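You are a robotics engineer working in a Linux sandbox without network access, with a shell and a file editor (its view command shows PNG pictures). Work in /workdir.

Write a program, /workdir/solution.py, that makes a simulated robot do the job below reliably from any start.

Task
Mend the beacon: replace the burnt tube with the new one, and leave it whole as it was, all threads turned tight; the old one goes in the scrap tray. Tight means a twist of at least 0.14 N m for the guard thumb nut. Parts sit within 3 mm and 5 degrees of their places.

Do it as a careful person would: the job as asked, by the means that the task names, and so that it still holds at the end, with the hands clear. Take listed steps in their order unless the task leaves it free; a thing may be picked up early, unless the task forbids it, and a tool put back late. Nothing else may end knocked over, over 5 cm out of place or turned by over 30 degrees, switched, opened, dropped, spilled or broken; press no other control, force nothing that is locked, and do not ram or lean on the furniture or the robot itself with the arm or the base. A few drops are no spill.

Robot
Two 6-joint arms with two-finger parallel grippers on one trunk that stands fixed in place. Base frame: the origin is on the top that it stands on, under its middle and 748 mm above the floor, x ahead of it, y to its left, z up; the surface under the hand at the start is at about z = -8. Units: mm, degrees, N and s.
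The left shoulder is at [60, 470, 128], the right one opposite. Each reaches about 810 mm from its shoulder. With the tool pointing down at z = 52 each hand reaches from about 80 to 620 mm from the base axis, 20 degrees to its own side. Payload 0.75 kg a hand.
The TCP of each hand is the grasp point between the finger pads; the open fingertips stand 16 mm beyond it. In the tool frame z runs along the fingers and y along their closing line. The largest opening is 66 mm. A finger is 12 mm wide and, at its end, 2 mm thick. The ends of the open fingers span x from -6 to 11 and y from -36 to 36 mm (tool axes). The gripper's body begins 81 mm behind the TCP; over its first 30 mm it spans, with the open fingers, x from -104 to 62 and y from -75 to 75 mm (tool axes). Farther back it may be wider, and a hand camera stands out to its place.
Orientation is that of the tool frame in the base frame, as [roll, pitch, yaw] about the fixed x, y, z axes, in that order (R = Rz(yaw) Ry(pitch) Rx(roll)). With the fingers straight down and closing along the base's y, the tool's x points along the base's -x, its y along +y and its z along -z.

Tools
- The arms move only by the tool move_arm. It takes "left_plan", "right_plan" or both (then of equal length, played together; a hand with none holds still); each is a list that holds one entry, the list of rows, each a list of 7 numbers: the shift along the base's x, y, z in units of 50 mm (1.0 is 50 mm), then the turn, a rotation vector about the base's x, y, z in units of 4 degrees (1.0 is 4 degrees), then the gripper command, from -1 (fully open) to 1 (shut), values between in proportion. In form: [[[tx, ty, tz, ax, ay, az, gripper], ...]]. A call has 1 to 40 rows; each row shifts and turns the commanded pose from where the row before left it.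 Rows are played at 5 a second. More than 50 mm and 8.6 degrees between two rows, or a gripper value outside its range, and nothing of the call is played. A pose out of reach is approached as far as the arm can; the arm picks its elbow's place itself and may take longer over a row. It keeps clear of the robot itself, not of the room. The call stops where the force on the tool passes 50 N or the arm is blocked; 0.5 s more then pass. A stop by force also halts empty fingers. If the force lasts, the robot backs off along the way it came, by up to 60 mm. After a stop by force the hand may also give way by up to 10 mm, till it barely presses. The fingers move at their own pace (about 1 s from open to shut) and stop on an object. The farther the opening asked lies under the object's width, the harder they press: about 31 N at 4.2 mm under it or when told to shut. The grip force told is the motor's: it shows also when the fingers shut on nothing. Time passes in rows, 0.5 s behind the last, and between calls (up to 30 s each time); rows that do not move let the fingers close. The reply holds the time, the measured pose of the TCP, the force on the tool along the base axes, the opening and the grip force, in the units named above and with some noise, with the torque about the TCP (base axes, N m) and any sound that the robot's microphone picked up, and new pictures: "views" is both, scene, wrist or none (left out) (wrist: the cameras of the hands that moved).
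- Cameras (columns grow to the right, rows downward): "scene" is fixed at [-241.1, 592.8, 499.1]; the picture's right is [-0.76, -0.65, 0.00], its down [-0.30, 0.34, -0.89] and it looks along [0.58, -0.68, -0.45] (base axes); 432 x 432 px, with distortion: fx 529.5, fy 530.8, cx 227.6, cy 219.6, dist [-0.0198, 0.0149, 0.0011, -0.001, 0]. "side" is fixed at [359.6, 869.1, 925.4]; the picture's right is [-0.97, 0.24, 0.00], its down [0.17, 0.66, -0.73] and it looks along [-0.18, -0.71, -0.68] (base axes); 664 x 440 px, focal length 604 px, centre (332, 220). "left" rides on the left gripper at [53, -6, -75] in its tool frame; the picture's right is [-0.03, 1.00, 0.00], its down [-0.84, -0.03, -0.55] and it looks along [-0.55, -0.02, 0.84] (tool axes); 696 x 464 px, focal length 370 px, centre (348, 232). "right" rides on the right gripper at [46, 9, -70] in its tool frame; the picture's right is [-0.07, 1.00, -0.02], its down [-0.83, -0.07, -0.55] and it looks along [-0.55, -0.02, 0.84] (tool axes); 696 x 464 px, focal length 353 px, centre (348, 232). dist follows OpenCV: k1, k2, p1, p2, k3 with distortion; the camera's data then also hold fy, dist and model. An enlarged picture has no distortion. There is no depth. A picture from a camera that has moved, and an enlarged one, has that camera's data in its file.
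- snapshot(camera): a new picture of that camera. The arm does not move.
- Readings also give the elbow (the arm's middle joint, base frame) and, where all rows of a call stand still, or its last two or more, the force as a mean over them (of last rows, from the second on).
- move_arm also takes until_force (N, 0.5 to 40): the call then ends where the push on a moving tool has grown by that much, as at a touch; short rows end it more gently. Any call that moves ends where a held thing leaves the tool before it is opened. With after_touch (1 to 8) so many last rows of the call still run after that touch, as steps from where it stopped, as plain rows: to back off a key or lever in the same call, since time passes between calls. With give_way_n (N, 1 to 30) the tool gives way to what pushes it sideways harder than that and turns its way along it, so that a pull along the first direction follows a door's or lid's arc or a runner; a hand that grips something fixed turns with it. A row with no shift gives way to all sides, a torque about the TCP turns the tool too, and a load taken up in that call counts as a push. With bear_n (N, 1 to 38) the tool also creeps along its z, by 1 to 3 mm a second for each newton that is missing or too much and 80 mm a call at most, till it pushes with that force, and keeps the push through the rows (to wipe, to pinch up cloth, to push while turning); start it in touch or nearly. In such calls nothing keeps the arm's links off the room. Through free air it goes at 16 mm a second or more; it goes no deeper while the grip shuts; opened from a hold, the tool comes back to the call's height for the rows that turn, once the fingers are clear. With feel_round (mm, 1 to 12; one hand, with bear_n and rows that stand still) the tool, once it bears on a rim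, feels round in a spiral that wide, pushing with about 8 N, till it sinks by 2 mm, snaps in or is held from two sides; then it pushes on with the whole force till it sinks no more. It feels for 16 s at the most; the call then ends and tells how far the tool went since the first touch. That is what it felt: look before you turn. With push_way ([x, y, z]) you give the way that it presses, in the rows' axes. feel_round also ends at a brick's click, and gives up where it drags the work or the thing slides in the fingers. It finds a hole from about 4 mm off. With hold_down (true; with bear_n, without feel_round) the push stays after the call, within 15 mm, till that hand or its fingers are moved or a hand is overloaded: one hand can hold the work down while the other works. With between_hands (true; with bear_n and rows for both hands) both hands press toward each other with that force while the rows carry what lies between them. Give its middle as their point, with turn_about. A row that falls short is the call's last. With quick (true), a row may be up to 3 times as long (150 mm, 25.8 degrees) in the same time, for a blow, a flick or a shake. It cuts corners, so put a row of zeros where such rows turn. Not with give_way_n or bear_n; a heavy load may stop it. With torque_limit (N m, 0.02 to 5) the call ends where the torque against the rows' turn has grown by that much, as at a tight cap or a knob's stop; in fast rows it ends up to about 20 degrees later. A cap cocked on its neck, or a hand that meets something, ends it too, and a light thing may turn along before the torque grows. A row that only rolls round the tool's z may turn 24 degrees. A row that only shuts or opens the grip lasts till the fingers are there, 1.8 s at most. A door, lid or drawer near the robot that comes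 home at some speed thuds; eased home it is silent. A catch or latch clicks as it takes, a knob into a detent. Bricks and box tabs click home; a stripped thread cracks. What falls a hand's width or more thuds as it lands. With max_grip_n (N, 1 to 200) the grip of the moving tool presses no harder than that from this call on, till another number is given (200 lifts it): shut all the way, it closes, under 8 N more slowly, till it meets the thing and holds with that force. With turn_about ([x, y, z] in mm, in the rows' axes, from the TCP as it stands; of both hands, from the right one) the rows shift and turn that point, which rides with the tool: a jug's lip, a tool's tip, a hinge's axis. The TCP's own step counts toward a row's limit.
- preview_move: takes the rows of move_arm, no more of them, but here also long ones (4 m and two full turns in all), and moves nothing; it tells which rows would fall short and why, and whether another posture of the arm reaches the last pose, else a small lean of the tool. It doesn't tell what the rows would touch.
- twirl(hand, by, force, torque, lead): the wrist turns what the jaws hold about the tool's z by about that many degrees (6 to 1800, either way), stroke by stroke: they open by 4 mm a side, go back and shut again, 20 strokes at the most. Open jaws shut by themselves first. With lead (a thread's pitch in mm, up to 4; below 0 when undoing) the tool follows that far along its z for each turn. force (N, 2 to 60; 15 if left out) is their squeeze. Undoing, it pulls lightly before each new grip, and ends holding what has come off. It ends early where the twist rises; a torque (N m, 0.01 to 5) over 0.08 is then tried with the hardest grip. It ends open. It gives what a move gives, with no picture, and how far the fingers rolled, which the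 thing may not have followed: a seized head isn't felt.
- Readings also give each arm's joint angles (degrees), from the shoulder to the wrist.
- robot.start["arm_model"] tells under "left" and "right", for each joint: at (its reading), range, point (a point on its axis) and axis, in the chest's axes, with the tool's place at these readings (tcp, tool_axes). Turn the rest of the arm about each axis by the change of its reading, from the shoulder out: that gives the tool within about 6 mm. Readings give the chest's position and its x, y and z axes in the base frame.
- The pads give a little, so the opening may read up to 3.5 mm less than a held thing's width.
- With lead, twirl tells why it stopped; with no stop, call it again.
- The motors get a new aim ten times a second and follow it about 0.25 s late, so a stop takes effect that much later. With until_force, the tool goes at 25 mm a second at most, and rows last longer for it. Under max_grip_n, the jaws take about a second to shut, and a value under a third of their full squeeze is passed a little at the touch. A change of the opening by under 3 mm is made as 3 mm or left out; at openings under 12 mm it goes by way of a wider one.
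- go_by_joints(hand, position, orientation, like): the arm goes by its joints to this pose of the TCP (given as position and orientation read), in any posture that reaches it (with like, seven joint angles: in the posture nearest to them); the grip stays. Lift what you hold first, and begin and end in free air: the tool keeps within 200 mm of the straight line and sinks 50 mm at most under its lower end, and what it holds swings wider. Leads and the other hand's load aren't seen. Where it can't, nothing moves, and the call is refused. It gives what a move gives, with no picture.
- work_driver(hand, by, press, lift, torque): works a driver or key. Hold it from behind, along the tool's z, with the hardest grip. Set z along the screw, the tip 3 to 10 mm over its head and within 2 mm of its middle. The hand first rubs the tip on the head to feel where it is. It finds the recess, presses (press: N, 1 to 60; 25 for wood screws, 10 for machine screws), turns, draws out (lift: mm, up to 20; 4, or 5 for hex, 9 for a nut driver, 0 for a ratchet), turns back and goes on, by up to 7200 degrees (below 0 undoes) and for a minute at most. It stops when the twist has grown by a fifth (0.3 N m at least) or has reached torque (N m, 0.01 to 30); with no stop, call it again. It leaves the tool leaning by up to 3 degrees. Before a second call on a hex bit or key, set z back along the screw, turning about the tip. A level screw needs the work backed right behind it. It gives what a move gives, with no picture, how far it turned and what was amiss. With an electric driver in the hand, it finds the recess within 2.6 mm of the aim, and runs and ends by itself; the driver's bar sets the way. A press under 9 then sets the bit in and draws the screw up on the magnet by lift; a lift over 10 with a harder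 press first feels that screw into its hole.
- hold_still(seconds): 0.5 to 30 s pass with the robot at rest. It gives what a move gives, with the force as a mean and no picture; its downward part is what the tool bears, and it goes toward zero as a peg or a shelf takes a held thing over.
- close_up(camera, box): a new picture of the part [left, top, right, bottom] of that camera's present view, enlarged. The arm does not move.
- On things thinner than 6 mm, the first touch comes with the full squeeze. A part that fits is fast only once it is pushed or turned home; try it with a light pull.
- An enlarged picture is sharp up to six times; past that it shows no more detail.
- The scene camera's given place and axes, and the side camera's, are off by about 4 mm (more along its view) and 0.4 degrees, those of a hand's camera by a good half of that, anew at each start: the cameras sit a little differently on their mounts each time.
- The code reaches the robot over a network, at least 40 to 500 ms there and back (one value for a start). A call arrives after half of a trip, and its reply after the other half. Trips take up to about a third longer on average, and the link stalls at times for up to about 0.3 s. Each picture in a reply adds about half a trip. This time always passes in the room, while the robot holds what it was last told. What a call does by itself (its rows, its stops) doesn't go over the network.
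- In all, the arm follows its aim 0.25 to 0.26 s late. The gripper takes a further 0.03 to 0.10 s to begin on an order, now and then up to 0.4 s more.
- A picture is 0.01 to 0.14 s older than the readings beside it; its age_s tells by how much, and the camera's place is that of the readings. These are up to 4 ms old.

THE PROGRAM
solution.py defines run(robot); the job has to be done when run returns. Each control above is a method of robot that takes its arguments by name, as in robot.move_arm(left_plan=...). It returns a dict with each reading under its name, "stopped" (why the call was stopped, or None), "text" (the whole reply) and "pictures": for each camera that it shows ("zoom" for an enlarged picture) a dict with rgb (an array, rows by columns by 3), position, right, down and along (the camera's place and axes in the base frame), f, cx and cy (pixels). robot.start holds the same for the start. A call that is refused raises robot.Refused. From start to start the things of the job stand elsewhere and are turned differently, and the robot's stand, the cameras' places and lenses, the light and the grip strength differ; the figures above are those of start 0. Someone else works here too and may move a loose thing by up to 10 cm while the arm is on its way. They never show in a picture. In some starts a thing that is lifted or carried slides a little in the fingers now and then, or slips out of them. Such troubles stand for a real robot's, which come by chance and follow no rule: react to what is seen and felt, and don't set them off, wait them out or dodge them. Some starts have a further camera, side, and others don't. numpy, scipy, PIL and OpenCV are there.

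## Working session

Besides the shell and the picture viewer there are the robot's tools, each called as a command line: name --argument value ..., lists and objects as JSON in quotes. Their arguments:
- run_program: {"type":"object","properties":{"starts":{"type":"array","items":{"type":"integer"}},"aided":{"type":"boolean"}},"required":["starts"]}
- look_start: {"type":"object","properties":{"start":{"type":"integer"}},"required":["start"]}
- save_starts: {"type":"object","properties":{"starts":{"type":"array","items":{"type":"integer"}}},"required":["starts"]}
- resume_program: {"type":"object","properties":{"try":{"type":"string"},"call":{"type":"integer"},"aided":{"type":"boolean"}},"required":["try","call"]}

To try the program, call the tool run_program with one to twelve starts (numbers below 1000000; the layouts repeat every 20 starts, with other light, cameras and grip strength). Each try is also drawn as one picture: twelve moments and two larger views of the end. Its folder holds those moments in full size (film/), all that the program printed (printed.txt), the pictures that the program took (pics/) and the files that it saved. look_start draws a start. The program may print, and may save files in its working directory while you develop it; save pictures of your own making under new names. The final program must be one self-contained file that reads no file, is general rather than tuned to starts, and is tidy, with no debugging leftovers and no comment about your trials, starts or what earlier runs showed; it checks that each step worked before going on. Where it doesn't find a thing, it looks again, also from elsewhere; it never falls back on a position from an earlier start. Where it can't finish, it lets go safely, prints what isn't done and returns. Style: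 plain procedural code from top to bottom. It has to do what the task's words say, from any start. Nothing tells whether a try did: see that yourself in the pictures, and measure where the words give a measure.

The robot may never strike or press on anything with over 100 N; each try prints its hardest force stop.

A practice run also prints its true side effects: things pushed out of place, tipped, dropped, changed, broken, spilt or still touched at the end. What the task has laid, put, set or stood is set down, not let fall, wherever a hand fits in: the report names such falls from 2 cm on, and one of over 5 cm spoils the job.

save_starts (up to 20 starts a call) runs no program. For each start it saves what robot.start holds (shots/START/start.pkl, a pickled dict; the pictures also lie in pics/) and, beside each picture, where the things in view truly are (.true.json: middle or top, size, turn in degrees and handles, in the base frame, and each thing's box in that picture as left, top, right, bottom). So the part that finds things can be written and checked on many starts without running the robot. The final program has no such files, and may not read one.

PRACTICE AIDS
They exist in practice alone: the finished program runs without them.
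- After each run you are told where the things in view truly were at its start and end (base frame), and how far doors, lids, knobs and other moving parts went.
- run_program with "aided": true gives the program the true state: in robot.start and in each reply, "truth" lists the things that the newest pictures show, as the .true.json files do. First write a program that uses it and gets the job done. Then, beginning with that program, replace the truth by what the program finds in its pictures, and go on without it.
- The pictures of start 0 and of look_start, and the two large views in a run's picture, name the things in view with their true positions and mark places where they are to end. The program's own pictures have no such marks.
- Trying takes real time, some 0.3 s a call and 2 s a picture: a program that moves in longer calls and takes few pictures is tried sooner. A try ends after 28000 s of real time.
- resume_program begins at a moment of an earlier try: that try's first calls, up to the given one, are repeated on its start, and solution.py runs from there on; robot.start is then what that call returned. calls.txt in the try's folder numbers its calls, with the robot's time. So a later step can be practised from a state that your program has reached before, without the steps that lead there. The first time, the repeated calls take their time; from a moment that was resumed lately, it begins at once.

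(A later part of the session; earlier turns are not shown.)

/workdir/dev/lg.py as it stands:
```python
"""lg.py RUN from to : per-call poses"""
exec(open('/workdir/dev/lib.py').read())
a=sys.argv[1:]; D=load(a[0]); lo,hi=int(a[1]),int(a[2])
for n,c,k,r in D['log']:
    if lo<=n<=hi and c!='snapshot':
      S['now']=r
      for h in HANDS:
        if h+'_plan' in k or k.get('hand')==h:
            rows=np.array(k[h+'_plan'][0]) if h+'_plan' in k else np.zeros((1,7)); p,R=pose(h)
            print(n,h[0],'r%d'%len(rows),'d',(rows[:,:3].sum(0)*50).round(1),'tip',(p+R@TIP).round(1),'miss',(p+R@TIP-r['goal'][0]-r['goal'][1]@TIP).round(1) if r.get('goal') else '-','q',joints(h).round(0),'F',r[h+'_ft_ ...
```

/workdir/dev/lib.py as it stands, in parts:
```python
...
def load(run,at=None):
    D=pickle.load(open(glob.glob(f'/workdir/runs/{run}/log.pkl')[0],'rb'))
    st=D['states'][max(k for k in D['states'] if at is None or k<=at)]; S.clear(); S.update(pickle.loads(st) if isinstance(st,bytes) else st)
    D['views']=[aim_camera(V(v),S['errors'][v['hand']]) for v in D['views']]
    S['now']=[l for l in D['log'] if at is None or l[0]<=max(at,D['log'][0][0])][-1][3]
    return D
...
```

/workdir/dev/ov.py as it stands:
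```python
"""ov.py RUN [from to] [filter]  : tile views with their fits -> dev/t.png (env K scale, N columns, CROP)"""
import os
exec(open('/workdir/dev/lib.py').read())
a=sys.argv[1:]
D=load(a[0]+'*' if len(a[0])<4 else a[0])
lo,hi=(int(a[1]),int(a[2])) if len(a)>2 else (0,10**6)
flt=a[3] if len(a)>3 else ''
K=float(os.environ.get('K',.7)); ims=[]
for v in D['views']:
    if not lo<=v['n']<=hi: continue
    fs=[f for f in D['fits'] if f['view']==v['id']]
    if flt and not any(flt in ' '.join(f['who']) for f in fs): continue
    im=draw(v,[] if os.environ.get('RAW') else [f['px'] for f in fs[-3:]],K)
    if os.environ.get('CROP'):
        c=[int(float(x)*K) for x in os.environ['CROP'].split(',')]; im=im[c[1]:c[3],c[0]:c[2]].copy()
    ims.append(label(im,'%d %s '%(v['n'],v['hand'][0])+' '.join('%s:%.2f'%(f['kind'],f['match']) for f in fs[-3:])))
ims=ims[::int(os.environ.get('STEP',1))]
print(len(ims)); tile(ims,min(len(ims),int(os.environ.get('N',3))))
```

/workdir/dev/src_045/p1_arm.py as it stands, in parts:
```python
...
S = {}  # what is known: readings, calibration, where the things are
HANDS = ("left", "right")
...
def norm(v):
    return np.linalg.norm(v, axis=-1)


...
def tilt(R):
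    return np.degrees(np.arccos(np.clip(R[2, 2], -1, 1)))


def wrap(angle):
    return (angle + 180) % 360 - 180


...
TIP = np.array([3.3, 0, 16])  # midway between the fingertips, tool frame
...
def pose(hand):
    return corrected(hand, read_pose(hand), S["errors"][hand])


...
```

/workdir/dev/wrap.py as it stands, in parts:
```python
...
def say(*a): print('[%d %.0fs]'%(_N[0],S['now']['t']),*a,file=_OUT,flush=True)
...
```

run_program --starts '[61,75,76,66,79,72,60,69,70,77,67,62]' --aided true

```text
start 61: the program ran to its end; ended at 1790 s after 1310 calls; force stops 0; side effects: none; picture: runs/046_start61/film.png
truly, at the start (base frame, mm): beacon base middle [228.0, -30.0, 27.0], turned -59.0 degrees; new tube middle [269.0, 100.0, 14.0], turned -37.0 degrees; amber dome middle [228.0, -30.0, 69.0], turned -59.0 degrees; wire guard middle [228.0, -30.0, 82.0], turned -59.0 degrees; guard thumb nut middle [199.0, 20.0, 46.0], turned -59.0 degrees; guard thumb nut middle [258.0, -80.0, 46.0], turned -59.0 degrees; scrap top [277.0, -273.0, 3.0], turned -95.0 degrees; leaflet middle [478.0, 108.0, 141.0], turned -92.0 degrees; scrap tray middle [277.0, -273.0, 16.0], turned -95.0 degrees; alarm clock middle [495.0, -515.0, 72.0], turned -116.0 degrees; spare tube holder middle [266.0, 338.0, 9.0], turned -55.0 degrees
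truly, at the end (base frame, mm): beacon base middle [219.0, -35.0, 27.0], turned -61.0 degrees; new tube middle [219.0, -35.0, 52.0], turned -61.0 degrees; amber dome middle [220.0, -34.0, 69.0], turned -60.0 degrees; wire guard middle [218.0, -34.0, 82.0], turned -60.0 degrees; guard thumb nut middle [190.0, 16.0, 46.0], turned -31.0 degrees; guard thumb nut middle [247.0, -85.0, 46.0], turned 6.0 degrees; burnt tube middle [280.0, -270.0, 30.0], turned 88.0 degrees; scrap top [277.0, -272.0, 3.0], turned -95.0 degrees; scrap tray middle [277.0, -272.0, 16.0], turned -95.0 degrees; spare tube holder middle [266.0, 338.0, 9.0], turned -55.0 degrees; fuse bin middle [444.0, 512.0, 64.0], turned -108.0 degrees; alarm clock middle [495.0, -515.0, 72.0], turned -116.0 degrees; leaflet middle [478.0, 108.0, 141.0], turned -92.0 degrees

start 75: the program ran to its end; ended at 2241 s after 1284 calls; force stops 0; side effects: none; picture: runs/046_start75/film.png
truly, at the start (base frame, mm): beacon base middle [161.0, 46.0, 24.0], turned -65.0 degrees; new tube middle [28.0, 234.0, 11.0], turned -118.0 degrees; amber dome middle [160.0, 47.0, 68.0], turned -65.0 degrees; wire guard middle [160.0, 47.0, 81.0], turned -65.0 degrees; guard thumb nut middle [135.0, 100.0, 46.0], turned -108.0 degrees; guard thumb nut middle [186.0, -8.0, 45.0], turned 107.0 degrees; scrap top [185.0, -234.0, 0.0], turned -89.0 degrees; leaflet middle [380.0, -4.0, 131.0], turned -91.0 degrees; spare tube holder middle [267.0, 336.0, 35.0], turned -23.0 degrees; scrap tray middle [185.0, -234.0, 15.0], turned -89.0 degrees
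truly, at the end (base frame, mm): beacon base middle [165.0, 43.0, 24.0], turned -61.0 degrees; new tube middle [165.0, 43.0, 50.0], turned -61.0 degrees; amber dome middle [165.0, 43.0, 68.0], turned -61.0 degrees; wire guard middle [166.0, 43.0, 81.0], turned -62.0 degrees; guard thumb nut middle [137.0, 95.0, 45.0], turned -145.0 degrees; guard thumb nut middle [194.0, -9.0, 45.0], turned -120.0 degrees; burnt tube middle [183.0, -223.0, 27.0], turned 120.0 degrees; scrap top [186.0, -234.0, 0.0], turned -89.0 degrees; spare tube holder middle [267.0, 336.0, 35.0], turned -23.0 degrees; alarm clock middle [384.0, -496.0, 77.0], turned -122.0 degrees; fuse bin middle [402.0, 544.0, 62.0], turned -93.0 degrees; scrap tray middle [186.0, -234.0, 15.0], turned -89.0 degrees; leaflet middle [380.0, -4.0, 131.0], turned -91.0 degrees

start 76: the program ran to its end; ended at 2337 s after 1289 calls; force stops 0; side effects: none; picture: runs/046_start76/film.png
truly, at the start (base frame, mm): beacon base middle [218.0, 113.0, 24.0], turned -48.0 degrees; new tube middle [121.0, 243.0, 12.0], turned -73.0 degrees; amber dome middle [218.0, 113.0, 67.0], turned -48.0 degrees; wire guard middle [218.0, 113.0, 80.0], turned -48.0 degrees; guard thumb nut middle [179.0, 156.0, 45.0], turned -37.0 degrees; guard thumb nut middle [258.0, 70.0, 46.0], turned 98.0 degrees; scrap top [345.0, -169.0, 1.0], turned -81.0 degrees; leaflet middle [470.0, 123.0, 132.0], turned -76.0 degrees; scrap tray middle [345.0, -169.0, 14.0], turned -81.0 degrees; spare tube holder middle [234.0, 424.0, 6.0], turned -100.0 degrees; fuse bin middle [336.0, 659.0, 63.0], turned -128.0 degrees
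truly, at the end (base frame, mm): beacon base middle [218.0, 116.0, 24.0], turned -47.0 degrees; new tube middle [218.0, 116.0, 49.0], turned -47.0 degrees; amber dome middle [217.0, 116.0, 67.0], turned -47.0 degrees; wire guard middle [219.0, 116.0, 80.0], turned -46.0 degrees; guard thumb nut middle [177.0, 158.0, 44.0], turned -121.0 degrees; guard thumb nut middle [258.0, 73.0, 44.0], turned 120.0 degrees; burnt tube middle [330.0, -216.0, 16.0], turned -95.0 degrees; scrap top [345.0, -169.0, 1.0], turned -81.0 degrees; spare tube holder middle [234.0, 424.0, 6.0], turned -100.0 degrees; scrap tray middle [345.0, -169.0, 14.0], turned -81.0 degrees; leaflet middle [470.0, 123.0, 132.0], turned -76.0 degrees; fuse bin middle [336.0, 659.0, 63.0], turned -128.0 degrees; alarm clock middle [629.0, -299.0, 70.0], turned -49.0 degrees

start 66: the program ran to its end; ended at 1786 s after 1074 calls; force stops 0; side effects: none; picture: runs/046_start66/film.png
truly, at the start (base frame, mm): beacon base middle [175.0, 117.0, 25.0], turned -92.0 degrees; new tube middle [337.0, 325.0, 12.0], turned 132.0 degrees; amber dome middle [175.0, 117.0, 69.0], turned -92.0 degrees; wire guard middle [175.0, 117.0, 82.0], turned -92.0 degrees; guard thumb nut middle [177.0, 177.0, 46.0], turned -92.0 degrees; guard thumb nut middle [172.0, 57.0, 47.0], turned 20.0 degrees; scrap top [215.0, -211.0, 0.0], turned 97.0 degrees; alarm clock middle [464.0, -557.0, 73.0], turned -57.0 degrees; spare tube holder middle [335.0, 176.0, 6.0], turned -125.0 degrees; fuse bin middle [519.0, 437.0, 54.0], turned -85.0 degrees; leaflet middle [453.0, -165.0, 128.0], turned -101.0 degrees; scrap tray middle [215.0, -211.0, 14.0], turned 97.0 degrees
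truly, at the end (base frame, mm): beacon base middle [184.0, 129.0, 25.0], turned -135.0 degrees; new tube middle [184.0, 129.0, 51.0], turned -135.0 degrees; amber dome middle [182.0, 128.0, 69.0], turned -135.0 degrees; wire guard middle [183.0, 128.0, 82.0], turned -135.0 degrees; guard thumb nut middle [226.0, 171.0, 46.0], turned -31.0 degrees; guard thumb nut middle [141.0, 86.0, 46.0], turned 75.0 degrees; burnt tube middle [194.0, -201.0, 16.0], turned 152.0 degrees; scrap top [215.0, -211.0, 0.0], turned 97.0 degrees; leaflet middle [453.0, -165.0, 128.0], turned -101.0 degrees; scrap tray middle [215.0, -211.0, 14.0], turned 97.0 degrees; fuse bin middle [519.0, 437.0, 54.0], turned -85.0 degrees; spare tube holder middle [337.0, 179.0, 6.0], turned -130.0 degrees; alarm clock middle [464.0, -557.0, 73.0], turned -57.0 degrees

start 79: the program ran to its end; ended at 1833 s after 1172 calls; force stops 0; side effects: none; picture: runs/046_start79/film.png
truly, at the start (base frame, mm): beacon base middle [207.0, 67.0, 26.0], turned -116.0 degrees; new tube middle [319.0, 396.0, 13.0], turned -136.0 degrees; amber dome middle [207.0, 67.0, 69.0], turned -116.0 degrees; wire guard middle [207.0, 67.0, 82.0], turned -116.0 degrees; guard thumb nut middle [232.0, 120.0, 46.0], turned -116.0 degrees; guard thumb nut middle [181.0, 14.0, 47.0], turned -98.0 degrees; scrap top [204.0, -252.0, 2.0], turned -109.0 degrees; leaflet middle [433.0, -11.0, 129.0], turned -104.0 degrees; spare tube holder middle [317.0, 250.0, 36.0], turned -168.0 degrees; scrap tray middle [204.0, -252.0, 15.0], turned -109.0 degrees
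truly, at the end (base frame, mm): beacon base middle [194.0, 80.0, 26.0], turned -121.0 degrees; new tube middle [194.0, 80.0, 51.0], turned -121.0 degrees; amber dome middle [194.0, 80.0, 69.0], turned -121.0 degrees; wire guard middle [194.0, 80.0, 82.0], turned -121.0 degrees; guard thumb nut middle [224.0, 130.0, 46.0], turned 136.0 degrees; guard thumb nut middle [164.0, 30.0, 46.0], turned 20.0 degrees; burnt tube middle [212.0, -279.0, 17.0], turned -2.0 degrees; scrap top [204.0, -252.0, 2.0], turned -109.0 degrees; spare tube holder middle [317.0, 250.0, 36.0], turned -168.0 degrees; alarm clock middle [333.0, -520.0, 80.0], turned -174.0 degrees; scrap tray middle [204.0, -252.0, 15.0], turned -109.0 degrees; fuse bin middle [556.0, 496.0, 58.0], turned -109.0 degrees; leaflet middle [433.0, -11.0, 129.0], turned -104.0 degrees

start 72: the program ran to its end; ended at 1931 s after 1217 calls; force stops 0; side effects: none; picture: runs/046_start72/film.png
truly, at the start (base frame, mm): beacon base middle [226.0, 201.0, 22.0], turned -91.0 degrees; new tube middle [234.0, 477.0, 9.0], turned 42.0 degrees; amber dome middle [226.0, 201.0, 64.0], turned -91.0 degrees; wire guard middle [226.0, 201.0, 78.0], turned -91.0 degrees; guard thumb nut middle [228.0, 260.0, 42.0], turned -91.0 degrees; guard thumb nut middle [225.0, 143.0, 44.0], turned -55.0 degrees; scrap top [193.0, 9.0, -2.0], turned -158.0 degrees; scrap tray middle [193.0, 9.0, 11.0], turned -158.0 degrees; spare tube holder middle [290.0, 399.0, 32.0], turned -138.0 degrees; leaflet middle [513.0, 115.0, 123.0], turned -77.0 degrees; fuse bin middle [440.0, 617.0, 54.0], turned -95.0 degrees
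truly, at the end (base frame, mm): beacon base middle [251.0, 194.0, 22.0], turned -95.0 degrees; new tube middle [251.0, 194.0, 47.0], turned -95.0 degrees; amber dome middle [252.0, 193.0, 64.0], turned -96.0 degrees; wire guard middle [252.0, 195.0, 78.0], turned -95.0 degrees; guard thumb nut middle [256.0, 253.0, 42.0], turned 90.0 degrees; guard thumb nut middle [246.0, 136.0, 42.0], turned 137.0 degrees; burnt tube middle [188.0, 15.0, 25.0], turned 103.0 degrees; scrap top [193.0, 9.0, -2.0], turned -158.0 degrees; spare tube holder middle [290.0, 399.0, 32.0], turned -138.0 degrees; fuse bin middle [440.0, 617.0, 54.0], turned -95.0 degrees; leaflet middle [513.0, 115.0, 123.0], turned -77.0 degrees; alarm clock middle [649.0, -322.0, 75.0], turned -82.0 degrees

start 60: the program ran to its end; ended at 1981 s after 1337 calls; force stops 0; side effects: none; picture: runs/046_start60/film.png
truly, at the start (base frame, mm): 
truly, at the end (base frame, mm):

start 69: the program ran to its end; ended at 2069 s after 1411 calls; force stops 0; side effects: none; picture: runs/046_start69/film.png
truly, at the start (base frame, mm): beacon base middle [133.0, 111.0, 25.0], turned -99.0 degrees; new tube middle [259.0, -79.0, 13.0], turned -158.0 degrees; amber dome middle [133.0, 111.0, 67.0], turned -99.0 degrees; wire guard middle [133.0, 111.0, 81.0], turned -99.0 degrees; guard thumb nut middle [142.0, 168.0, 46.0], turned 169.0 degrees; guard thumb nut middle [124.0, 54.0, 45.0], turned -99.0 degrees; scrap top [146.0, -209.0, 2.0], turned -74.0 degrees; alarm clock middle [423.0, -662.0, 80.0], turned -113.0 degrees; leaflet middle [476.0, -161.0, 127.0], turned -95.0 degrees; spare tube holder middle [352.0, 215.0, 7.0], turned -148.0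 degrees; scrap tray middle [146.0, -209.0, 14.0], turned -74.0 degrees; fuse bin middle [527.0, 412.0, 63.0], turned -102.0 degrees
truly, at the end (base frame, mm): beacon base middle [144.0, 109.0, 25.0], turned -109.0 degrees; new tube middle [144.0, 109.0, 50.0], turned -109.0 degrees; amber dome middle [142.0, 108.0, 67.0], turned -106.0 degrees; wire guard middle [144.0, 108.0, 80.0], turned -109.0 degrees; guard thumb nut middle [163.0, 164.0, 45.0], turned 4.0 degrees; guard thumb nut middle [125.0, 55.0, 45.0], turned -19.0 degrees; burnt tube middle [125.0, -176.0, 17.0], turned 110.0 degrees; scrap top [145.0, -209.0, 2.0], turned -74.0 degrees; leaflet middle [476.0, -161.0, 127.0], turned -95.0 degrees; fuse bin middle [527.0, 412.0, 63.0], turned -102.0 degrees; spare tube holder middle [352.0, 215.0, 7.0], turned -148.0 degrees; scrap tray middle [145.0, -209.0, 14.0], turned -74.0 degrees; alarm clock middle [423.0, -662.0, 80.0], turned -113.0 degrees

start 70: the program ran to its end; ended at 1568 s after 1098 calls; force stops 0; side effects: none; picture: runs/046_start70/film.png
truly, at the start (base frame, mm): beacon base middle [287.0, 93.0, 27.0], turned -121.0 degrees; new tube middle [288.0, 229.0, 14.0], turned -44.0 degrees; amber dome middle [286.0, 92.0, 73.0], turned -121.0 degrees; wire guard middle [287.0, 93.0, 87.0], turned -121.0 degrees; guard thumb nut middle [318.0, 146.0, 49.0], turned -121.0 degrees; guard thumb nut middle [255.0, 40.0, 50.0], turned -167.0 degrees; scrap top [229.0, -145.0, 2.0], turned -171.0 degrees; leaflet middle [512.0, -22.0, 139.0], turned -107.0 degrees; scrap tray middle [229.0, -145.0, 14.0], turned -171.0 degrees; spare tube holder middle [380.0, 284.0, 8.0], turned -45.0 degrees
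truly, at the end (base frame, mm): beacon base middle [284.0, 93.0, 27.0], turned -116.0 degrees; new tube middle [284.0, 93.0, 54.0], turned -116.0 degrees; amber dome middle [285.0, 93.0, 73.0], turned -117.0 degrees; wire guard middle [284.0, 92.0, 87.0], turned -117.0 degrees; guard thumb nut middle [311.0, 149.0, 49.0], turned -145.0 degrees; guard thumb nut middle [256.0, 38.0, 49.0], turned 161.0 degrees; burnt tube middle [239.0, -143.0, 30.0], turned -46.0 degrees; scrap top [229.0, -145.0, 2.0], turned -171.0 degrees; spare tube holder middle [380.0, 284.0, 8.0], turned -45.0 degrees; alarm clock middle [426.0, -568.0, 76.0], turned -172.0 degrees; scrap tray middle [229.0, -145.0, 14.0], turned -171.0 degrees; fuse bin middle [634.0, 415.0, 61.0], turned -82.0 degrees; leaflet middle [512.0, -22.0, 139.0], turned -107.0 degrees

start 77: the program ran to its end; ended at 2870 s after 1728 calls; force stops 0; side effects: none; picture: runs/046_start77/film.png
truly, at the start (base frame, mm): beacon base middle [252.0, -43.0, 23.0], turned -84.0 degrees; new tube middle [133.0, 143.0, 10.0], turned 124.0 degrees; amber dome middle [252.0, -43.0, 67.0], turned -84.0 degrees; wire guard middle [252.0, -43.0, 80.0], turned -84.0 degrees; guard thumb nut middle [246.0, 17.0, 46.0], turned -19.0 degrees; guard thumb nut middle [258.0, -102.0, 45.0], turned -142.0 degrees; scrap top [343.0, -207.0, -1.0], turned -78.0 degrees; scrap tray middle [343.0, -207.0, 12.0], turned -78.0 degrees; alarm clock middle [516.0, -434.0, 71.0], turned -66.0 degrees; leaflet middle [472.0, 129.0, 132.0], turned -87.0 degrees; spare tube holder middle [293.0, 387.0, 5.0], turned -80.0 degrees
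truly, at the end (base frame, mm): beacon base middle [248.0, -90.0, 23.0], turned -49.0 degrees; new tube middle [248.0, -90.0, 49.0], turned -49.0 degrees; reflector ring middle [247.0, -90.0, 40.0], turned -46.0 degrees; amber dome middle [249.0, -89.0, 67.0], turned -49.0 degrees; wire guard middle [249.0, -91.0, 80.0], turned -49.0 degrees; guard thumb nut middle [209.0, -45.0, 44.0], turned -178.0 degrees; guard thumb nut middle [287.0, -135.0, 44.0], turned 148.0 degrees; burnt tube middle [348.0, -211.0, 26.0], turned 89.0 degrees; scrap top [350.0, -217.0, -1.0], turned -74.0 degrees; spare tube holder middle [293.0, 387.0, 5.0], turned -80.0 degrees; scrap tray middle [350.0, -217.0, 12.0], turned -74.0 degrees; alarm clock middle [516.0, -434.0, 71.0], turned -66.0 degrees; leaflet middle [472.0, 129.0, 132.0], turned -87.0 degrees; fuse bin middle [434.0, 599.0, 56.0], turned -57.0 degrees

start 67: the program ran to its end; ended at 2123 s after 1316 calls; force stops 0; side effects: none; picture: runs/046_start67/film.png
truly, at the start (base frame, mm): beacon base middle [150.0, 6.0, 24.0], turned -89.0 degrees; new tube middle [193.0, 345.0, 11.0], turned 153.0 degrees; amber dome middle [150.0, 6.0, 66.0], turned -89.0 degrees; wire guard middle [150.0, 6.0, 80.0], turned -89.0 degrees; guard thumb nut middle [149.0, 64.0, 44.0], turned -89.0 degrees; guard thumb nut middle [150.0, -53.0, 44.0], turned 51.0 degrees; scrap top [259.0, -253.0, 0.0], turned -105.0 degrees; leaflet middle [471.0, 152.0, 135.0], turned -96.0 degrees; scrap tray middle [259.0, -253.0, 13.0], turned -105.0 degrees; alarm clock middle [483.0, -537.0, 67.0], turned -127.0 degrees; spare tube holder middle [312.0, 406.0, 34.0], turned 140.0 degrees
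truly, at the end (base frame, mm): beacon base middle [149.0, 7.0, 24.0], turned -89.0 degrees; new tube middle [149.0, 7.0, 49.0], turned -89.0 degrees; amber dome middle [150.0, 7.0, 66.0], turned -84.0 degrees; wire guard middle [150.0, 7.0, 80.0], turned -89.0 degrees; guard thumb nut middle [148.0, 65.0, 44.0], turned -106.0 degrees; guard thumb nut middle [150.0, -52.0, 44.0], turned 59.0 degrees; burnt tube middle [249.0, -235.0, 15.0], turned 65.0 degrees; scrap top [259.0, -253.0, 0.0], turned -105.0 degrees; spare tube holder middle [312.0, 406.0, 34.0], turned 140.0 degrees; scrap tray middle [259.0, -253.0, 13.0], turned -105.0 degrees; leaflet middle [471.0, 152.0, 135.0], turned -96.0 degrees; alarm clock middle [483.0, -537.0, 67.0], turned -127.0 degrees; fuse bin middle [477.0, 583.0, 63.0], turned -102.0 degrees

start 62: the program ran to its end; ended at 1107 s after 665 calls; force stops 1, the hardest at 52 N; side effects: none; picture: runs/046_start62/film.png
truly, at the start (base frame, mm): beacon base middle [157.0, 206.0, 25.0], turned -96.0 degrees; new tube middle [436.0, 435.0, 13.0], turned -146.0 degrees; amber dome middle [157.0, 206.0, 67.0], turned -96.0 degrees; wire guard middle [157.0, 206.0, 80.0], turned -96.0 degrees; guard thumb nut middle [163.0, 263.0, 46.0], turned 36.0 degrees; guard thumb nut middle [152.0, 148.0, 46.0], turned 144.0 degrees; scrap top [406.0, -192.0, 2.0], turned -71.0 degrees; spare tube holder middle [334.0, 418.0, 7.0], turned -121.0 degrees; alarm clock middle [652.0, -440.0, 75.0], turned -127.0 degrees; scrap tray middle [406.0, -192.0, 17.0], turned -71.0 degrees; fuse bin middle [490.0, 631.0, 65.0], turned -90.0 degrees; leaflet middle [521.0, 130.0, 134.0], turned -86.0 degrees
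truly, at the end (base frame, mm): beacon base middle [156.0, 208.0, 25.0], turned -96.0 degrees; new tube middle [299.0, 161.0, 28.0], turned -110.0 degrees; reflector ring middle [141.0, 67.0, 5.0], turned -101.0 degrees; clear inner lens middle [313.0, 289.0, 27.0], turned -99.0 degrees; amber dome middle [231.0, 35.0, 34.0], turned -98.0 degrees; wire guard middle [-5.0, 234.0, 43.0], turned -96.0 degrees; guard thumb nut middle [280.0, 230.0, 5.0], turned -32.0 degrees; guard thumb nut middle [248.0, 111.0, 5.0], turned 159.0 degrees; burnt tube middle [185.0, 246.0, 47.0], turned -27.0 degrees; scrap top [406.0, -192.0, 2.0], turned -71.0 degrees; spare tube holder middle [334.0, 418.0, 7.0], turned -121.0 degrees; scrap tray middle [406.0, -192.0, 17.0], turned -71.0 degrees; leaflet middle [521.0, 130.0, 134.0], turned -86.0 degrees; fuse bin middle [490.0, 631.0, 65.0], turned -90.0 degrees
Stopped: the burnt tube could not be pulled. Not done: put the burnt tube in the tray; put on the new tube; put on the ring; put on the lens; put on the dome; put on the guard; turn the first nut tight; turn the second nut tight
```

```bash
cd /workdir; grep -n -A40 "MARK scrap_tube" runs/046_start62/say.txt | cut -c1-170 | head -40; cat > dev/basemove.py <<'E'
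"""basemove.py PREFIX: when the base moved"""
exec(open('/workdir/dev/lib.py').read())
import re
for pre in sys.argv[1:]:
  for r in sorted(glob.glob('/workdir/runs/%s*'%pre)):
    D=pickle.load(open(r+'/log.pkl','rb')); last=None; out=[]
    marks=[(int(m[1]),m[2]) for m in re.finditer(r'\[(\d+) \S+ MARK (\w+\(.{0,16})',open(r+'/say.txt').read())]
    for n,c,k,rep in D['log']:
        if c!='snapshot': continue
        for t in rep.get('truth') or []:
            if t['name']=='beacon base':
                x=np.r_[t['centre'][:2],t['yaw']]
                if last is not None and (norm((x-last[1])[:2])>7 or abs(wrap(x[2]-last[1][2]))>7): out.append('%d-%d %s %s'%(last[0],n,wrap(x-last[1]).astype(int),[m for a,m in marks if a<n][-1][:14]))
                last=n,x
    print(r.split('/')[-1],'; '.join(out))
E
python dev/basemove.py 046
```

```text
44:[464 768s] MARK scrap_tube()
45-[464 768s] MARK pull_tube()
46-[526 878s]   !  stopped in row 6 (left hand): the force on the tool passed its limit a [-0.11, -0.07]
47-[527 879s]   tug(([156.93 191.85  47.42] A) ([164.2  220.32  45.8 ] A) [-0.05 -0.19  1.  ]) -> False
48-[532 888s]   pull_tube() -> False
49-[532 888s] MARK pull_tube()
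50-[577 959s]   !  stopped in row 1 (right hand): the held thing left the tool; the comma [0.12, -0.03]
51-[577 959s]   tug(([159.05 194.41  49.53] A) ([163.47 221.69  45.7 ] A) [-0.05 -0.19  1.  ]) -> True
52-[582 969s]   pull_tube() -> False
53-[582 969s] MARK pull_tube()
54-[609 1013s]   ! pop  [0.07, 0.01]
55-[620 1026s]   tug(([156.46 198.18  53.67] A) ([163.8  225.46  47.27] A) [-0.05 -0.19  1.  ]) -> True
56-[625 1036s]   pull_tube() -> False
57-[625 1036s] MARK pull_tube()
58-[658 1088s]   tug(([155.66 199.4   49.51] A) ([162.02 226.2   45.82] A) [-0.05 -0.19  1.  ]) -> True
59-[663 1098s]   pull_tube() -> False
60-[665 1107s] MARK end
61-[665 1107s] real 1139.9479727745056 cpu 49.699416996
046_start60 
046_start61 
046_start62 
046_start66 915-919 [ 26   5 -25] turn_tight(rig; 930-939 [-9 14  5] turn_tight(rig; 1036-1040 [-14   8 -17] turn_tight(lef
046_start67 
046_start69 
046_start70 
046_start72 
046_start75 
046_start76 
046_start77 1140-1181 [-2 -7  2] put_on(right s; 1219-1249 [-1 -7  2] put_on(right s
046_start79 229-237 [-11   7 -10] take_off(left 
```

```bash
cd /workdir && cat dev/pl.py | head -30; python dev/lg.py 046_start62 470 622 | awk '{ $3=""; print }' | sed -E 's/ d \[[^]]*\]//; s/ q \[[^]]*\]//; s/ +/ /g' | awk 'NR%2==0 || $1>600' | cut -c1-130 | head -90
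```

```text
"""pl.py RUNPREFIX: summary of pulls"""
exec(open('/workdir/dev/lib.py').read())
import re
for r in sorted(glob.glob('/workdir/runs/%s_*'%sys.argv[1])):
    txt=open(r+'/say.txt').read()
    a=[int(x) for x in re.findall(r'\[(\d+) \d+s\] MARK pull_tube',txt)]; b=[int(x) for x in re.findall(r'\[(\d+) \d+s\]   pull_tube',txt)]
    if not a: continue
    D=load(r.split('/')[-1])
    for lo,hi in zip(a,b):
        L=[l for l in D['log'] if lo<l[0]<=hi and l[1]=='move_arm']
        i=[k for k,l in enumerate(L) if 'right_plan' in l[2] and l[3]['right_grasp_force']>15][0]
        j=[k for k,l in enumerate(L) if k>i and (l[3].get('heard') or l[3]['stopped'] or l[3]['right_grasp_force']<10)]
        j=j[0] if j else len(L)-1
        def tip(l,h): S['now']=l[3]; p,R=pose(h); return p+R@TIP,R
        b0=D['states'][L[i][0]]['base']
        print(r.split('start')[1],lo,L[i][0],'steps',j-i,L[j][3].get('heard'),'F',L[j-1][3]['right_ft_force'],'FL0',L[i][3]['left_ft_force'],'FL',L[j-1][3]['left_ft_force'],'dR',(tip(L[j-1],'right')[0]-tip(L[i],'right')[0]).round(1),'dL',(tip(L[j-1],'left')[0]-tip(L[i],'left')[0]).round(1),'rot',turn_vector(tip(L[j-1],'right')[1]@tip(L[i],'right')[1].T).round(1),'Ltip',(tip(L[i],'left')[0]-b0['p']).round(0),'to',[round(heading(-tip(L[i],h)[1][:,2])) for h in HANDS],'w',L[i][3]['right_width'])
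472 l tip [160.4 206.5 56.5] miss [-0.2 -0.1 -0. ] F [0.2, 0.5, 3.3] T -0.06 w 58.7 0.1
474 l tip [160.7 206.4 46. ] miss [ 0.1 -0.1 0.4] F [1.7, 0.1, 3.6] T -0.01 w 58.7 0.0
476 l tip [160.6 205.9 38.1] miss [-0. -0.6 2.2] F [-0.7, 4.7, 10.4] T 0.08 w 58.1 0.1
478 l tip [161.3 204.5 37.9] miss [ 0.7 -2.1 4.4] F [-7.1, 11.3, 28.4] T 0.49 w 57.8 0.0
480 l tip [160.6 206.5 38. ] miss - F [-3.8, 2.6, 28.9] T 0.41 w 57.8 0.2
482 r tip [ 306.3 -315.4 312.9] miss - F [0.0, 0.5, -1.1] T -0.03 w 37.1 0.0
484 r tip [157.2 174.8 70.5] miss [ 5. -0.3 -0.9] F [0.5, -2.0, 2.3] T 0.01 w 37.1 0.0
487 r tip [157.5 191.1 52.1] miss [ 0.1 -1.2 0.8] F [-1.6, -9.2, 0.6] T -0.06 w 37.1 0.0
490 r tip [158.7 198.7 44.5] miss [-0.5 0.1 -0.2] F [-1.8, -8.3, 0.6] T -0.03 w 37.1 0.1
492 r tip [159.9 204.4 37.7] miss [-0.7 0.4 -0.8] F [-1.4, -9.7, 0.4] T -0.01 w 37.1 0.1
494 r tip [160.3 204.5 37.6] miss - F [-0.1, 0.2, -12.9] T -0.06 w 20.7 33.2
496 r tip [160.2 204.5 37.5] miss - F [0.0, -1.7, -8.7] T -0.08 w 20.7 33.2
498 r tip [160. 204.5 37.5] miss - F [0.2, -0.1, -16.0] T -0.09 w 20.7 32.6
500 r tip [160. 204.6 37.6] miss - F [-0.2, -1.7, -15.9] T -0.15 w 20.5 33.0
502 r tip [160. 204.6 39. ] miss - F [-1.2, -8.9, -19.1] T 0.0 w 20.5 32.3
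504 r tip [159.9 204.7 39.1] miss - F [-0.5, 5.1, -14.2] T -0.03 w 20.7 33.2
506 r tip [159.8 204.8 39. ] miss - F [-0.1, 8.7, -14.2] T -0.05 w 20.5 32.9
508 r tip [159.8 204.9 38.7] miss - F [0.0, 1.8, -18.8] T -0.02 w 20.5 32.7
510 r tip [159.9 205.1 38.9] miss - F [-0.4, -7.2, -20.6] T -0.07 w 20.7 33.3
512 r tip [159.8 205.3 39. ] miss - F [-0.9, 3.1, -19.0] T -0.22 w 20.7 33.4
514 r tip [159.9 206.4 40.1] miss - F [-0.9, 7.0, -16.5] T -0.15 w 20.5 33.0
516 r tip [160. 206.6 40.2] miss - F [0.3, 3.5, -19.6] T -0.25 w 20.7 33.5
518 r tip [159.9 206.5 40.5] miss - F [-0.4, 8.0, -18.3] T 0.05 w 20.5 32.8
520 r tip [159.9 206.8 40.6] miss - F [-0.3, 7.1, -19.6] T 0.02 w 20.5 32.8
522 r tip [160.2 206.9 40.8] miss - F [-0.4, 0.4, -18.7] T -0.1 w 20.5 32.9
524 r tip [160. 207.1 40.9] miss - F [0.9, 6.9, -15.9] T 0.01 w 20.5 33.2
526 r tip [160.9 208.2 42.2] miss - F [0.5, -1.8, -0.6] T -0.07 w 20.7 32.6 stopped in row 6 (left hand): the force on the tool pa
528 r tip [161.2 207.3 41.4] miss - F [0.1, -3.2, 0.5] T 0.01 w 36.5 0.0
530 l tip [160.7 208.6 38.2] miss - F [-2.0, 3.0, 4.3] T 0.07 w 57.8 0.2
532 l tip [326.1 381.5 312.7] miss [-0.6 1.5 -1.3] F [-3.6, 1.2, -4.4] T 0.06 w 58.0 0.0
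534 r tip [ 305.2 -330.6 309.3] miss [-1.5 -0.6 -4.7] F [-3.8, -1.6, -3.6] T 0.05 w 36.5 0.1
537 l tip [159.3 207.9 102.2] miss [-1. -0.9 1. ] F [2.8, -4.3, -1.1] T 0.1 w 58.0 0.0
540 l tip [160.1 209.2 56.7] miss [-0.2 0.9 -0.2] F [1.6, 0.7, 3.4] T -0.01 w 58.0 0.1
542 l tip [161. 208. 45.1] miss [ 0.8 -0.3 -0.1] F [1.3, -0.1, 3.1] T -0.06 w 58.0 0.0
544 l tip [162.4 206.7 39.9] miss [ 2.1 -1.6 4.3] F [1.3, -0.2, 9.0] T 0.04 w 58.0 0.2
546 l tip [160.5 206.6 37.9] miss [ 0.2 -1.8 4.5] F [-2.3, 7.9, 24.3] T 0.02 w 57.6 0.0
548 l tip [159.9 207.8 38.1] miss - F [3.7, -6.7, 5.7] T -0.05 w 58.9 0.0
550 l tip [159.8 207.8 38. ] miss - F [2.9, -7.4, 28.0] T -0.46 w 58.9 0.0
552 r tip [147.4 168.5 129.5] miss [-1.9 1.3 2. ] F [-1.4, -7.8, -0.7] T -0.02 w 36.5 0.1
555 r tip [158. 195.9 50.1] miss [ 1.2 0.3 -1.4] F [-2.5, -9.4, 0.2] T -0.02 w 36.5 0.0
558 r tip [158.8 201.3 41.9] miss [-0. -1.3 -1.7] F [-1.5, -9.2, 1.0] T -0.12 w 36.5 0.1
560 r tip [160.1 207.2 39.9] miss [ 0. -0. 1.7] F [-1.0, -8.1, 2.0] T -0.01 w 36.5 0.0
562 r tip [159.9 207.3 39.5] miss [-0.1 0.1 1.3] F [-1.8, -14.1, 4.3] T 0.09 w 36.5 0.0
564 r tip [162.3 207. 39.5] miss - F [0.0, -1.3, -6.2] T -0.02 w 29.5 33.0
566 r tip [162.1 206.9 39.6] miss - F [0.3, 0.6, -10.3] T -0.07 w 29.3 32.9
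568 r tip [162.1 207.1 40.8] miss - F [-0.7, -0.4, -12.0] T -0.15 w 29.3 32.8
570 r tip [162.3 207.1 40.9] miss - F [1.4, 0.6, -10.5] T -0.05 w 29.3 32.9
572 r tip [162.1 207.1 40.9] miss - F [0.7, 2.9, -10.8] T -0.19 w 29.3 32.9
574 r tip [162.3 207.2 40.9] miss - F [-0.5, -5.3, -12.9] T -0.08 w 29.3 32.9
576 r tip [162.9 218.9 77.8] miss - F [1.1, 4.4, -2.7] T 0.0 w 30.2 0.0
578 r tip [161.6 222.6 99. ] miss - F [-0.2, -1.0, -0.8] T 0.04 w 37.1 0.0
580 l tip [159.9 208.1 38.2] miss - F [-0.6, -0.8, 0.4] T 0.02 w 59.0 0.0
582 l tip [328. 379.9 310.4] miss [ 1.3 -0.1 -3.6] F [-4.5, 1.7, -4.4] T 0.07 w 60.3 0.0
584 r tip [ 306.1 -329.4 306.5] miss [-0.6 0.6 -7.5] F [-4.2, -2.1, -3.8] T 0.03 w 37.1 0.0
587 l tip [158.3 210.4 101.6] miss [-0.9 -0.4 0.4] F [3.5, -3.3, -0.4] T -0.05 w 60.3 0.1
590 l tip [158.7 209.8 56.3] miss [-0.4 -0.7 0.9] F [1.1, -0.4, 2.5] T -0.01 w 60.3 0.1
592 l tip [159. 210.5 46.4] miss [-0.1 -0.1 0.3] F [0.0, -1.3, 3.1] T -0.06 w 60.3 0.0
594 l tip [161.3 208.3 39.7] miss [ 2.3 -2.2 4.1] F [1.0, 0.3, 8.9] T 0.02 w 60.3 0.1
596 l tip [160. 211.4 39.9] miss - F [1.8, -1.3, 7.8] T 0.0 w 60.3 0.1
598 l tip [160.1 211.6 39.4] miss - F [-1.3, 2.6, 28.5] T 0.07 w 60.3 0.1
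600 r tip [145.2 171.3 130.7] miss [-2.9 1.9 3.1] F [-1.0, -1.6, 0.8] T -0.07 w 37.1 0.1
601 r tip [150.2 181.2 74.1] miss [-0.4 2.1 2.7] F [-0.4, 1.5, 2.6] T -0.03 w 37.1 0.1
602 r tip [150.3 176.8 73.4] miss [-0.4 -2.3 -0.6] F [0.5, 9.8, -1.1] T 0.02 w 37.1 0.1
603 r tip [151. 178.1 72.1] miss [ 0.4 -1. -1.3] F [-0.6, -3.2, 1.5] T 0.0 w 37.1 0.0
605 r tip [156.4 195.7 51. ] miss [ 0.5 -1.5 -0.5] F [-2.2, -9.3, -0.1] T -0.05 w 37.1 0.0
607 r tip [156.6 200.3 47.8] miss [-0. 0.1 -0.3] F [-1.3, -8.8, 0.5] T -0.1 w 37.1 0.1
608 r tip [157.8 202.3 43.1] miss [ 0.3 -1.3 -1.1] F [0.2, -8.3, 0.2] T -0.02 w 37.1 0.2
609 r tip [159.5 210.7 43.7] miss [1.1 3.8 3.2] F [-1.3, -1.0, 1.6] T 0.01 w 36.9 2.7
610 r tip [159.6 210.7 43.8] miss [0.7 1.9 5.5] F [-0.5, -5.7, 1.9] T 0.04 w 36.2 30.2
611 r tip [159.7 210.9 43.9] miss [0.8 2.1 5.7] F [-0.8, -4.4, 3.6] T 0.07 w 36.2 30.2
612 r tip [159.7 210.9 43.9] miss - F [-1.2, -4.3, 3.3] T 0.06 w 36.2 30.0
613 r tip [160.2 213.4 51.9] miss - F [-0.1, 0.9, -2.9] T -0.05 w 36.2 30.2
614 r tip [160.4 213.5 52.2] miss - F [0.0, 4.2, 0.8] T -0.05 w 36.2 29.6
615 r tip [160.6 213.1 53.3] miss - F [1.2, 8.2, -2.3] T 0.02 w 36.2 30.5
616 r tip [159.5 212.2 52.4] miss - F [-1.0, -1.0, -1.2] T -0.05 w 36.2 30.2
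617 r tip [160.3 213. 53.4] miss - F [1.0, 4.8, -1.8] T 0.07 w 36.2 30.3
618 r tip [160.6 213.4 54. ] miss - F [0.1, 5.9, 0.0] T -0.03 w 36.2 30.3
619 r tip [160.2 215.8 61.1] miss - F [0.8, 1.0, -2.8] T 0.03 w 36.2 30.5
620 r tip [159.3 214.6 60.3] miss - F [-1.6, -5.7, -1.9] T 0.0 w 36.2 29.8
621 r tip [159.3 214.7 60.6] miss - F [-1.3, -3.0, -1.3] T 0.0 w 36.2 0.1
622 r tip [151.4 168.5 89.8] miss [3.3 1.1 0.9] F [0.8, 10.8, -0.6] T -0.02 w 36.2 0.1
```

```bash
cd /workdir && K=.55 N=4 python dev/ov.py 046_start62 470 660
```

```text
15
```

View /workdir/dev/t.png

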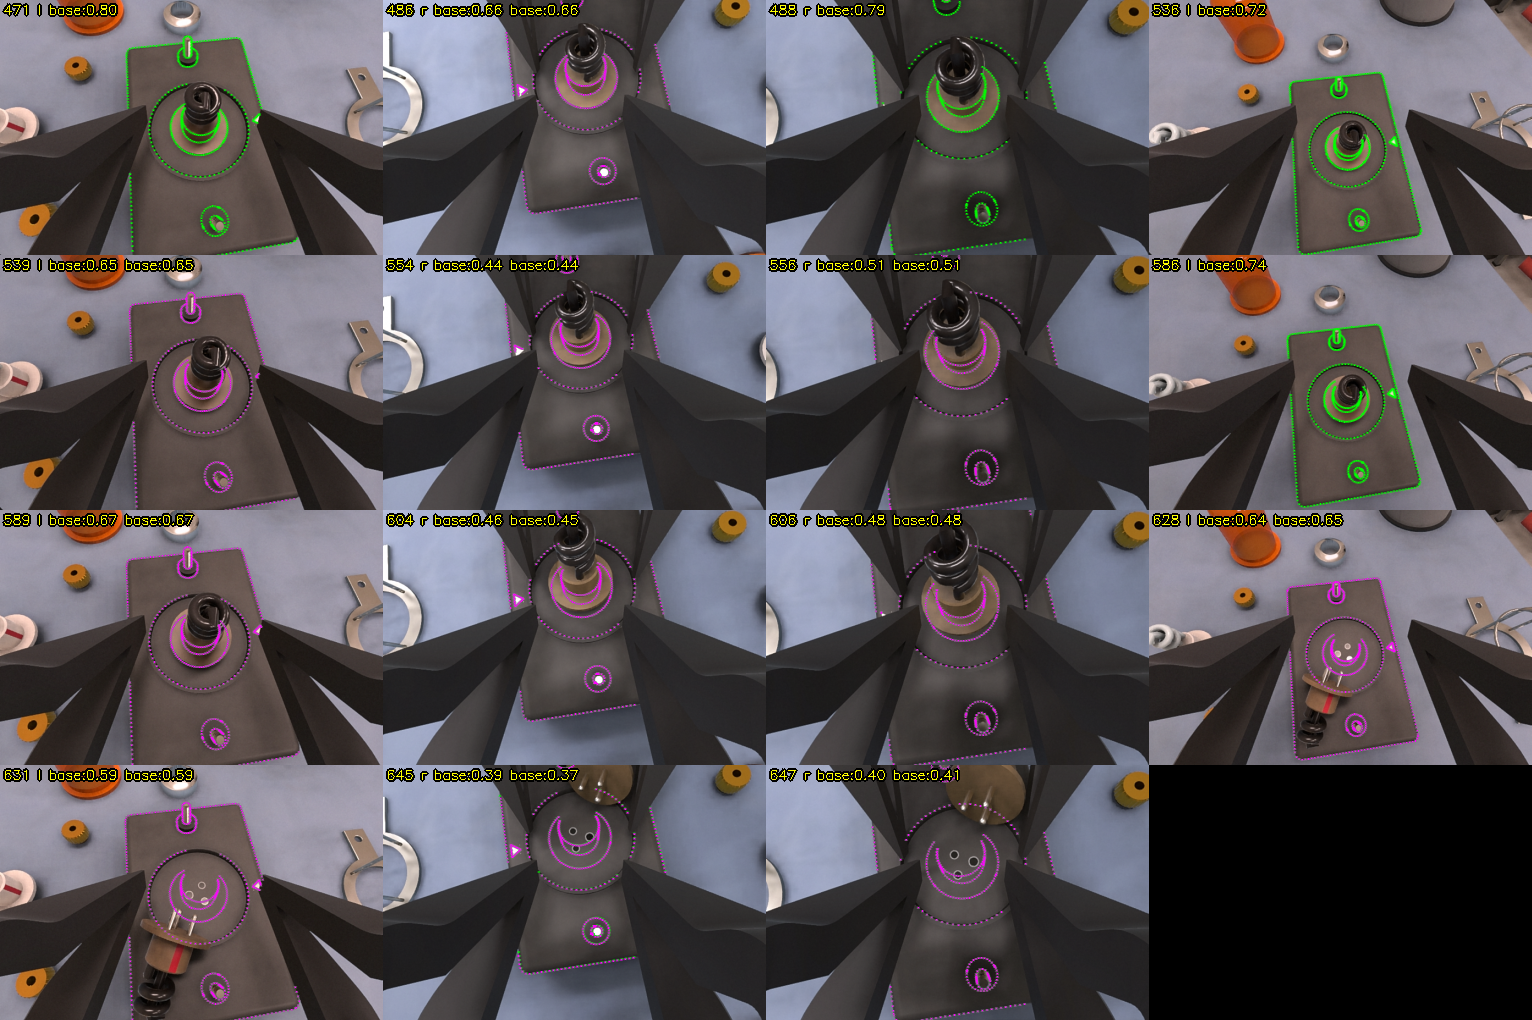

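```bash
cd /workdir && python - <<'E'
exec(open('/workdir/dev/lib.py').read())
D=load('046_start62')
for n,c,k,r in D['log']:
    if 492<=n<=527 and (n%2 or n>521):
        S['now']=r; tips=[(pose(h)[0]+pose(h)[1]@TIP).round(1) for h in HANDS]
        print(n,len(k['right_plan'][0]),'L',tips[0],r['left_ft_force'],r['left_width'],'R',tips[1],r['right_ft_force'],'lean %.1f'%(180-tilt(pose('right')[1])))
E
python dev/pl.py 046 | sed -E 's/ FL0 \[[^]]*\]//; s/ Ltip.*to/ to/; s/ +/ /g'
```

```text
493 2 L [160.5 206.4  38. ] [-1.0, -0.6, 32.1] 57.8 R [160.3 204.5  37.7] [-1.4, -8.5, 1.2] lean 41.8
495 3 L [160.5 206.4  38. ] [-2.4, -1.8, 32.6] 57.8 R [160.3 204.4  37.7] [-0.3, -4.2, -5.4] lean 41.7
497 4 L [160.5 206.4  38. ] [-1.0, -0.1, 30.1] 57.8 R [160.2 204.5  37.7] [0.4, -5.9, -4.6] lean 41.6
499 5 L [160.5 206.4  38. ] [-0.9, -4.3, 28.7] 57.8 R [160.2 204.5  37.8] [-0.6, -5.2, -3.9] lean 41.6
501 7 L [160.5 206.4  38. ] [-0.4, -1.7, 29.7] 57.8 R [160.2 204.5  37.9] [0.7, -2.2, -4.6] lean 41.6
503 8 L [160.5 206.4  38. ] [-0.4, -1.8, 28.9] 57.8 R [160.2 204.7  39.3] [-0.9, -7.9, -2.6] lean 41.2
505 8 L [160.5 206.4  38. ] [-1.0, 1.0, 31.4] 57.8 R [160.2 204.8  39.4] [0.1, -4.8, -4.4] lean 41.3
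507 9 L [160.5 206.4  38. ] [-0.2, -0.4, 30.7] 57.8 R [160.2 204.8  39.1] [0.1, -2.2, -4.3] lean 41.4
509 10 L [160.5 206.4  38. ] [-0.9, -1.9, 28.4] 57.8 R [160.2 204.8  39.3] [-0.2, -8.0, -2.7] lean 41.3
511 11 L [160.5 206.4  38. ] [0.2, -0.9, 29.5] 57.8 R [160.2 205.   39.4] [-0.6, -6.3, -4.2] lean 41.1
513 12 L [160.6 206.5  38. ] [-0.6, 0.4, 30.7] 57.8 R [160.3 205.3  39.6] [-0.4, -9.6, -2.5] lean 41.1
515 12 L [160.5 207.1  37.9] [1.2, 5.9, 34.0] 57.4 R [160.3 206.4  40.6] [1.1, 1.3, -3.6] lean 41.7
517 12 L [160.5 207.1  37.9] [0.9, 3.1, 33.7] 57.4 R [160.3 206.5  41. ] [-1.9, -6.9, -3.2] lean 41.7
519 12 L [160.5 207.4  37.8] [-0.1, 4.9, 34.4] 57.4 R [160.5 206.7  41.2] [0.5, -8.0, -2.8] lean 41.8
521 12 L [160.5 207.4  37.8] [0.3, 1.8, 35.6] 57.4 R [160.4 206.8  41.2] [-1.3, -3.0, -3.6] lean 41.8
522 6 L [160.5 207.4  37.8] [-1.1, 3.5, 39.3] 57.4 R [160.2 206.9  40.8] [-0.4, 0.4, -18.7] lean 41.8
523 12 L [160.5 207.4  37.8] [0.3, 3.5, 32.9] 57.4 R [160.7 206.9  41.4] [-1.0, -13.4, -1.1] lean 41.6
524 6 L [160.5 207.4  37.8] [-0.2, 6.6, 38.2] 57.4 R [160.  207.1  40.9] [0.9, 6.9, -15.9] lean 41.7
525 12 L [160.6 207.5  37.8] [-0.3, 5.7, 34.9] 57.4 R [160.6 207.2  41.4] [-1.1, -14.3, -1.0] lean 41.5
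526 6 L [160.8 208.7  38.2] [-0.4, 4.0, 3.1] 57.8 R [160.9 208.2  42.2] [0.5, -1.8, -0.6] lean 41.9
527 1 L [160.8 208.7  38.2] [-0.4, 4.2, 3.0] 57.8 R [160.9 208.2  42.2] [1.4, -3.7, -0.2] lean 41.9
60 475 506 steps 51 pop F [-1.4, -4.3, 0.6] FL [0.3, -3.1, 27.1] dR [0.9 5.8 8.8] dL [ 0.4 0.3 -0.1] rot [ 1.5 0.8 -0.8] to [100, -95] w 20.8
61 531 562 steps 22 pop F [-1.8, -5.2, -16.8] FL [-2.3, -1.9, 33.0] dR [0.1 0.7 3.5] dL [0.2 0.4 0. ] rot [ 0.1 -0.4 0.1] to [45, -130] w 21.1
62 464 493 steps 33 None F [-1.1, -14.3, -1.0] FL [-0.3, 5.7, 34.9] dR [0.3 2.7 3.8] dL [ 0.1 1.1 -0.2] rot [-0.4 -0.4 0.3] to [75, -105] w 20.7
62 532 563 steps 13 None F [-0.2, 1.1, -2.3] FL [2.6, -6.6, 30.7] dR [0.2 0.1 1.6] dL [-0. 0. 0.1] rot [ 0.2 -0.4 -0. ] to [75, -104] w 29.5
62 582 610 steps 1 pop F [-0.5, -5.7, 1.9] FL [-1.2, 2.0, 29.0] dR [0. 0. 0.] dL [0. 0. 0.] rot [0. 0. 0.] to [76, -104] w 36.2
62 625 652 steps 1 pop F [0.0, -9.7, 0.6] FL [-0.1, -1.6, 33.8] dR [0. 0. 0.] dL [0. 0. 0.] rot [0. 0. 0.] to [75, -105] w 0.0
66 439 468 steps 17 pop F [-1.4, -4.1, 2.0] FL [0.8, -3.7, 27.4] dR [0.2 0.5 3. ] dL [ 0.1 0. -0. ] rot [ 0.2 0.4 -0.1] to [90, -90] w 21.5
67 480 509 steps 48 pop F [0.6, 2.7, -24.1] FL [-1.9, -0.7, 33.7] dR [0.7 1. 4.8] dL [ 0.1 0.1 -0.1] rot [ 0.6 0.7 -0. ] to [85, -75] w 21.1
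69 588 620 steps 31 pop F [0.4, 0.5, -0.1] FL [-0.1, -2.5, 25.0] dR [0. 2.2 5.3] dL [0. 0.1 0. ] rot [ 0.7 0.4 -0.6] to [85, -80] w 20.7
70 473 501 steps 11 pop F [1.4, 1.1, 0.4] FL [2.6, -2.8, 29.4] dR [0.1 0.1 0.8] dL [ 0.1 -0. -0. ] rot [ 0.2 0.1 -0.1] to [135, -49] w 22.2
72 460 489 steps 17 pop F [4.0, 9.5, 0.0] FL [2.6, -7.2, 25.4] dR [-0.1 -0.1 4.3] dL [0. 0.2 0. ] rot [ 1.5 -0.4 -0.2] to [95, -100] w 21.1
75 530 560 steps 13 pop F [2.0, 0.1, -0.3] FL [2.5, -4.6, 26.3] dR [0. 0.5 2. ] dL [0. 0. 0.] rot [-0. 0.3 0.3] to [89, -85] w 21.3
76 458 486 steps 53 pop F [1.9, -2.6, -2.7] FL [-1.8, -0.4, 31.3] dR [1.3 4.9 7.3] dL [0.4 1.5 0.1] rot [ 0.4 -0.9 -1.9] to [60, -120] w 20.9
77 433 464 steps 16 pop F [-3.7, -4.7, -5.1] FL [-0.6, -1.2, 30.4] dR [0.7 2.4 9. ] dL [ 0.1 -0. 0. ] rot [ 1.2 -0.1 0.3] to [90, -90] w 21.6
79 478 508 steps 13 pop F [0.1, -1.7, -2.7] FL [1.4, -4.8, 29.3] dR [0. 1.3 3. ] dL [0. 0.8 0. ] rot [ 0. -0.4 0.7] to [80, -85] w 21.1
```

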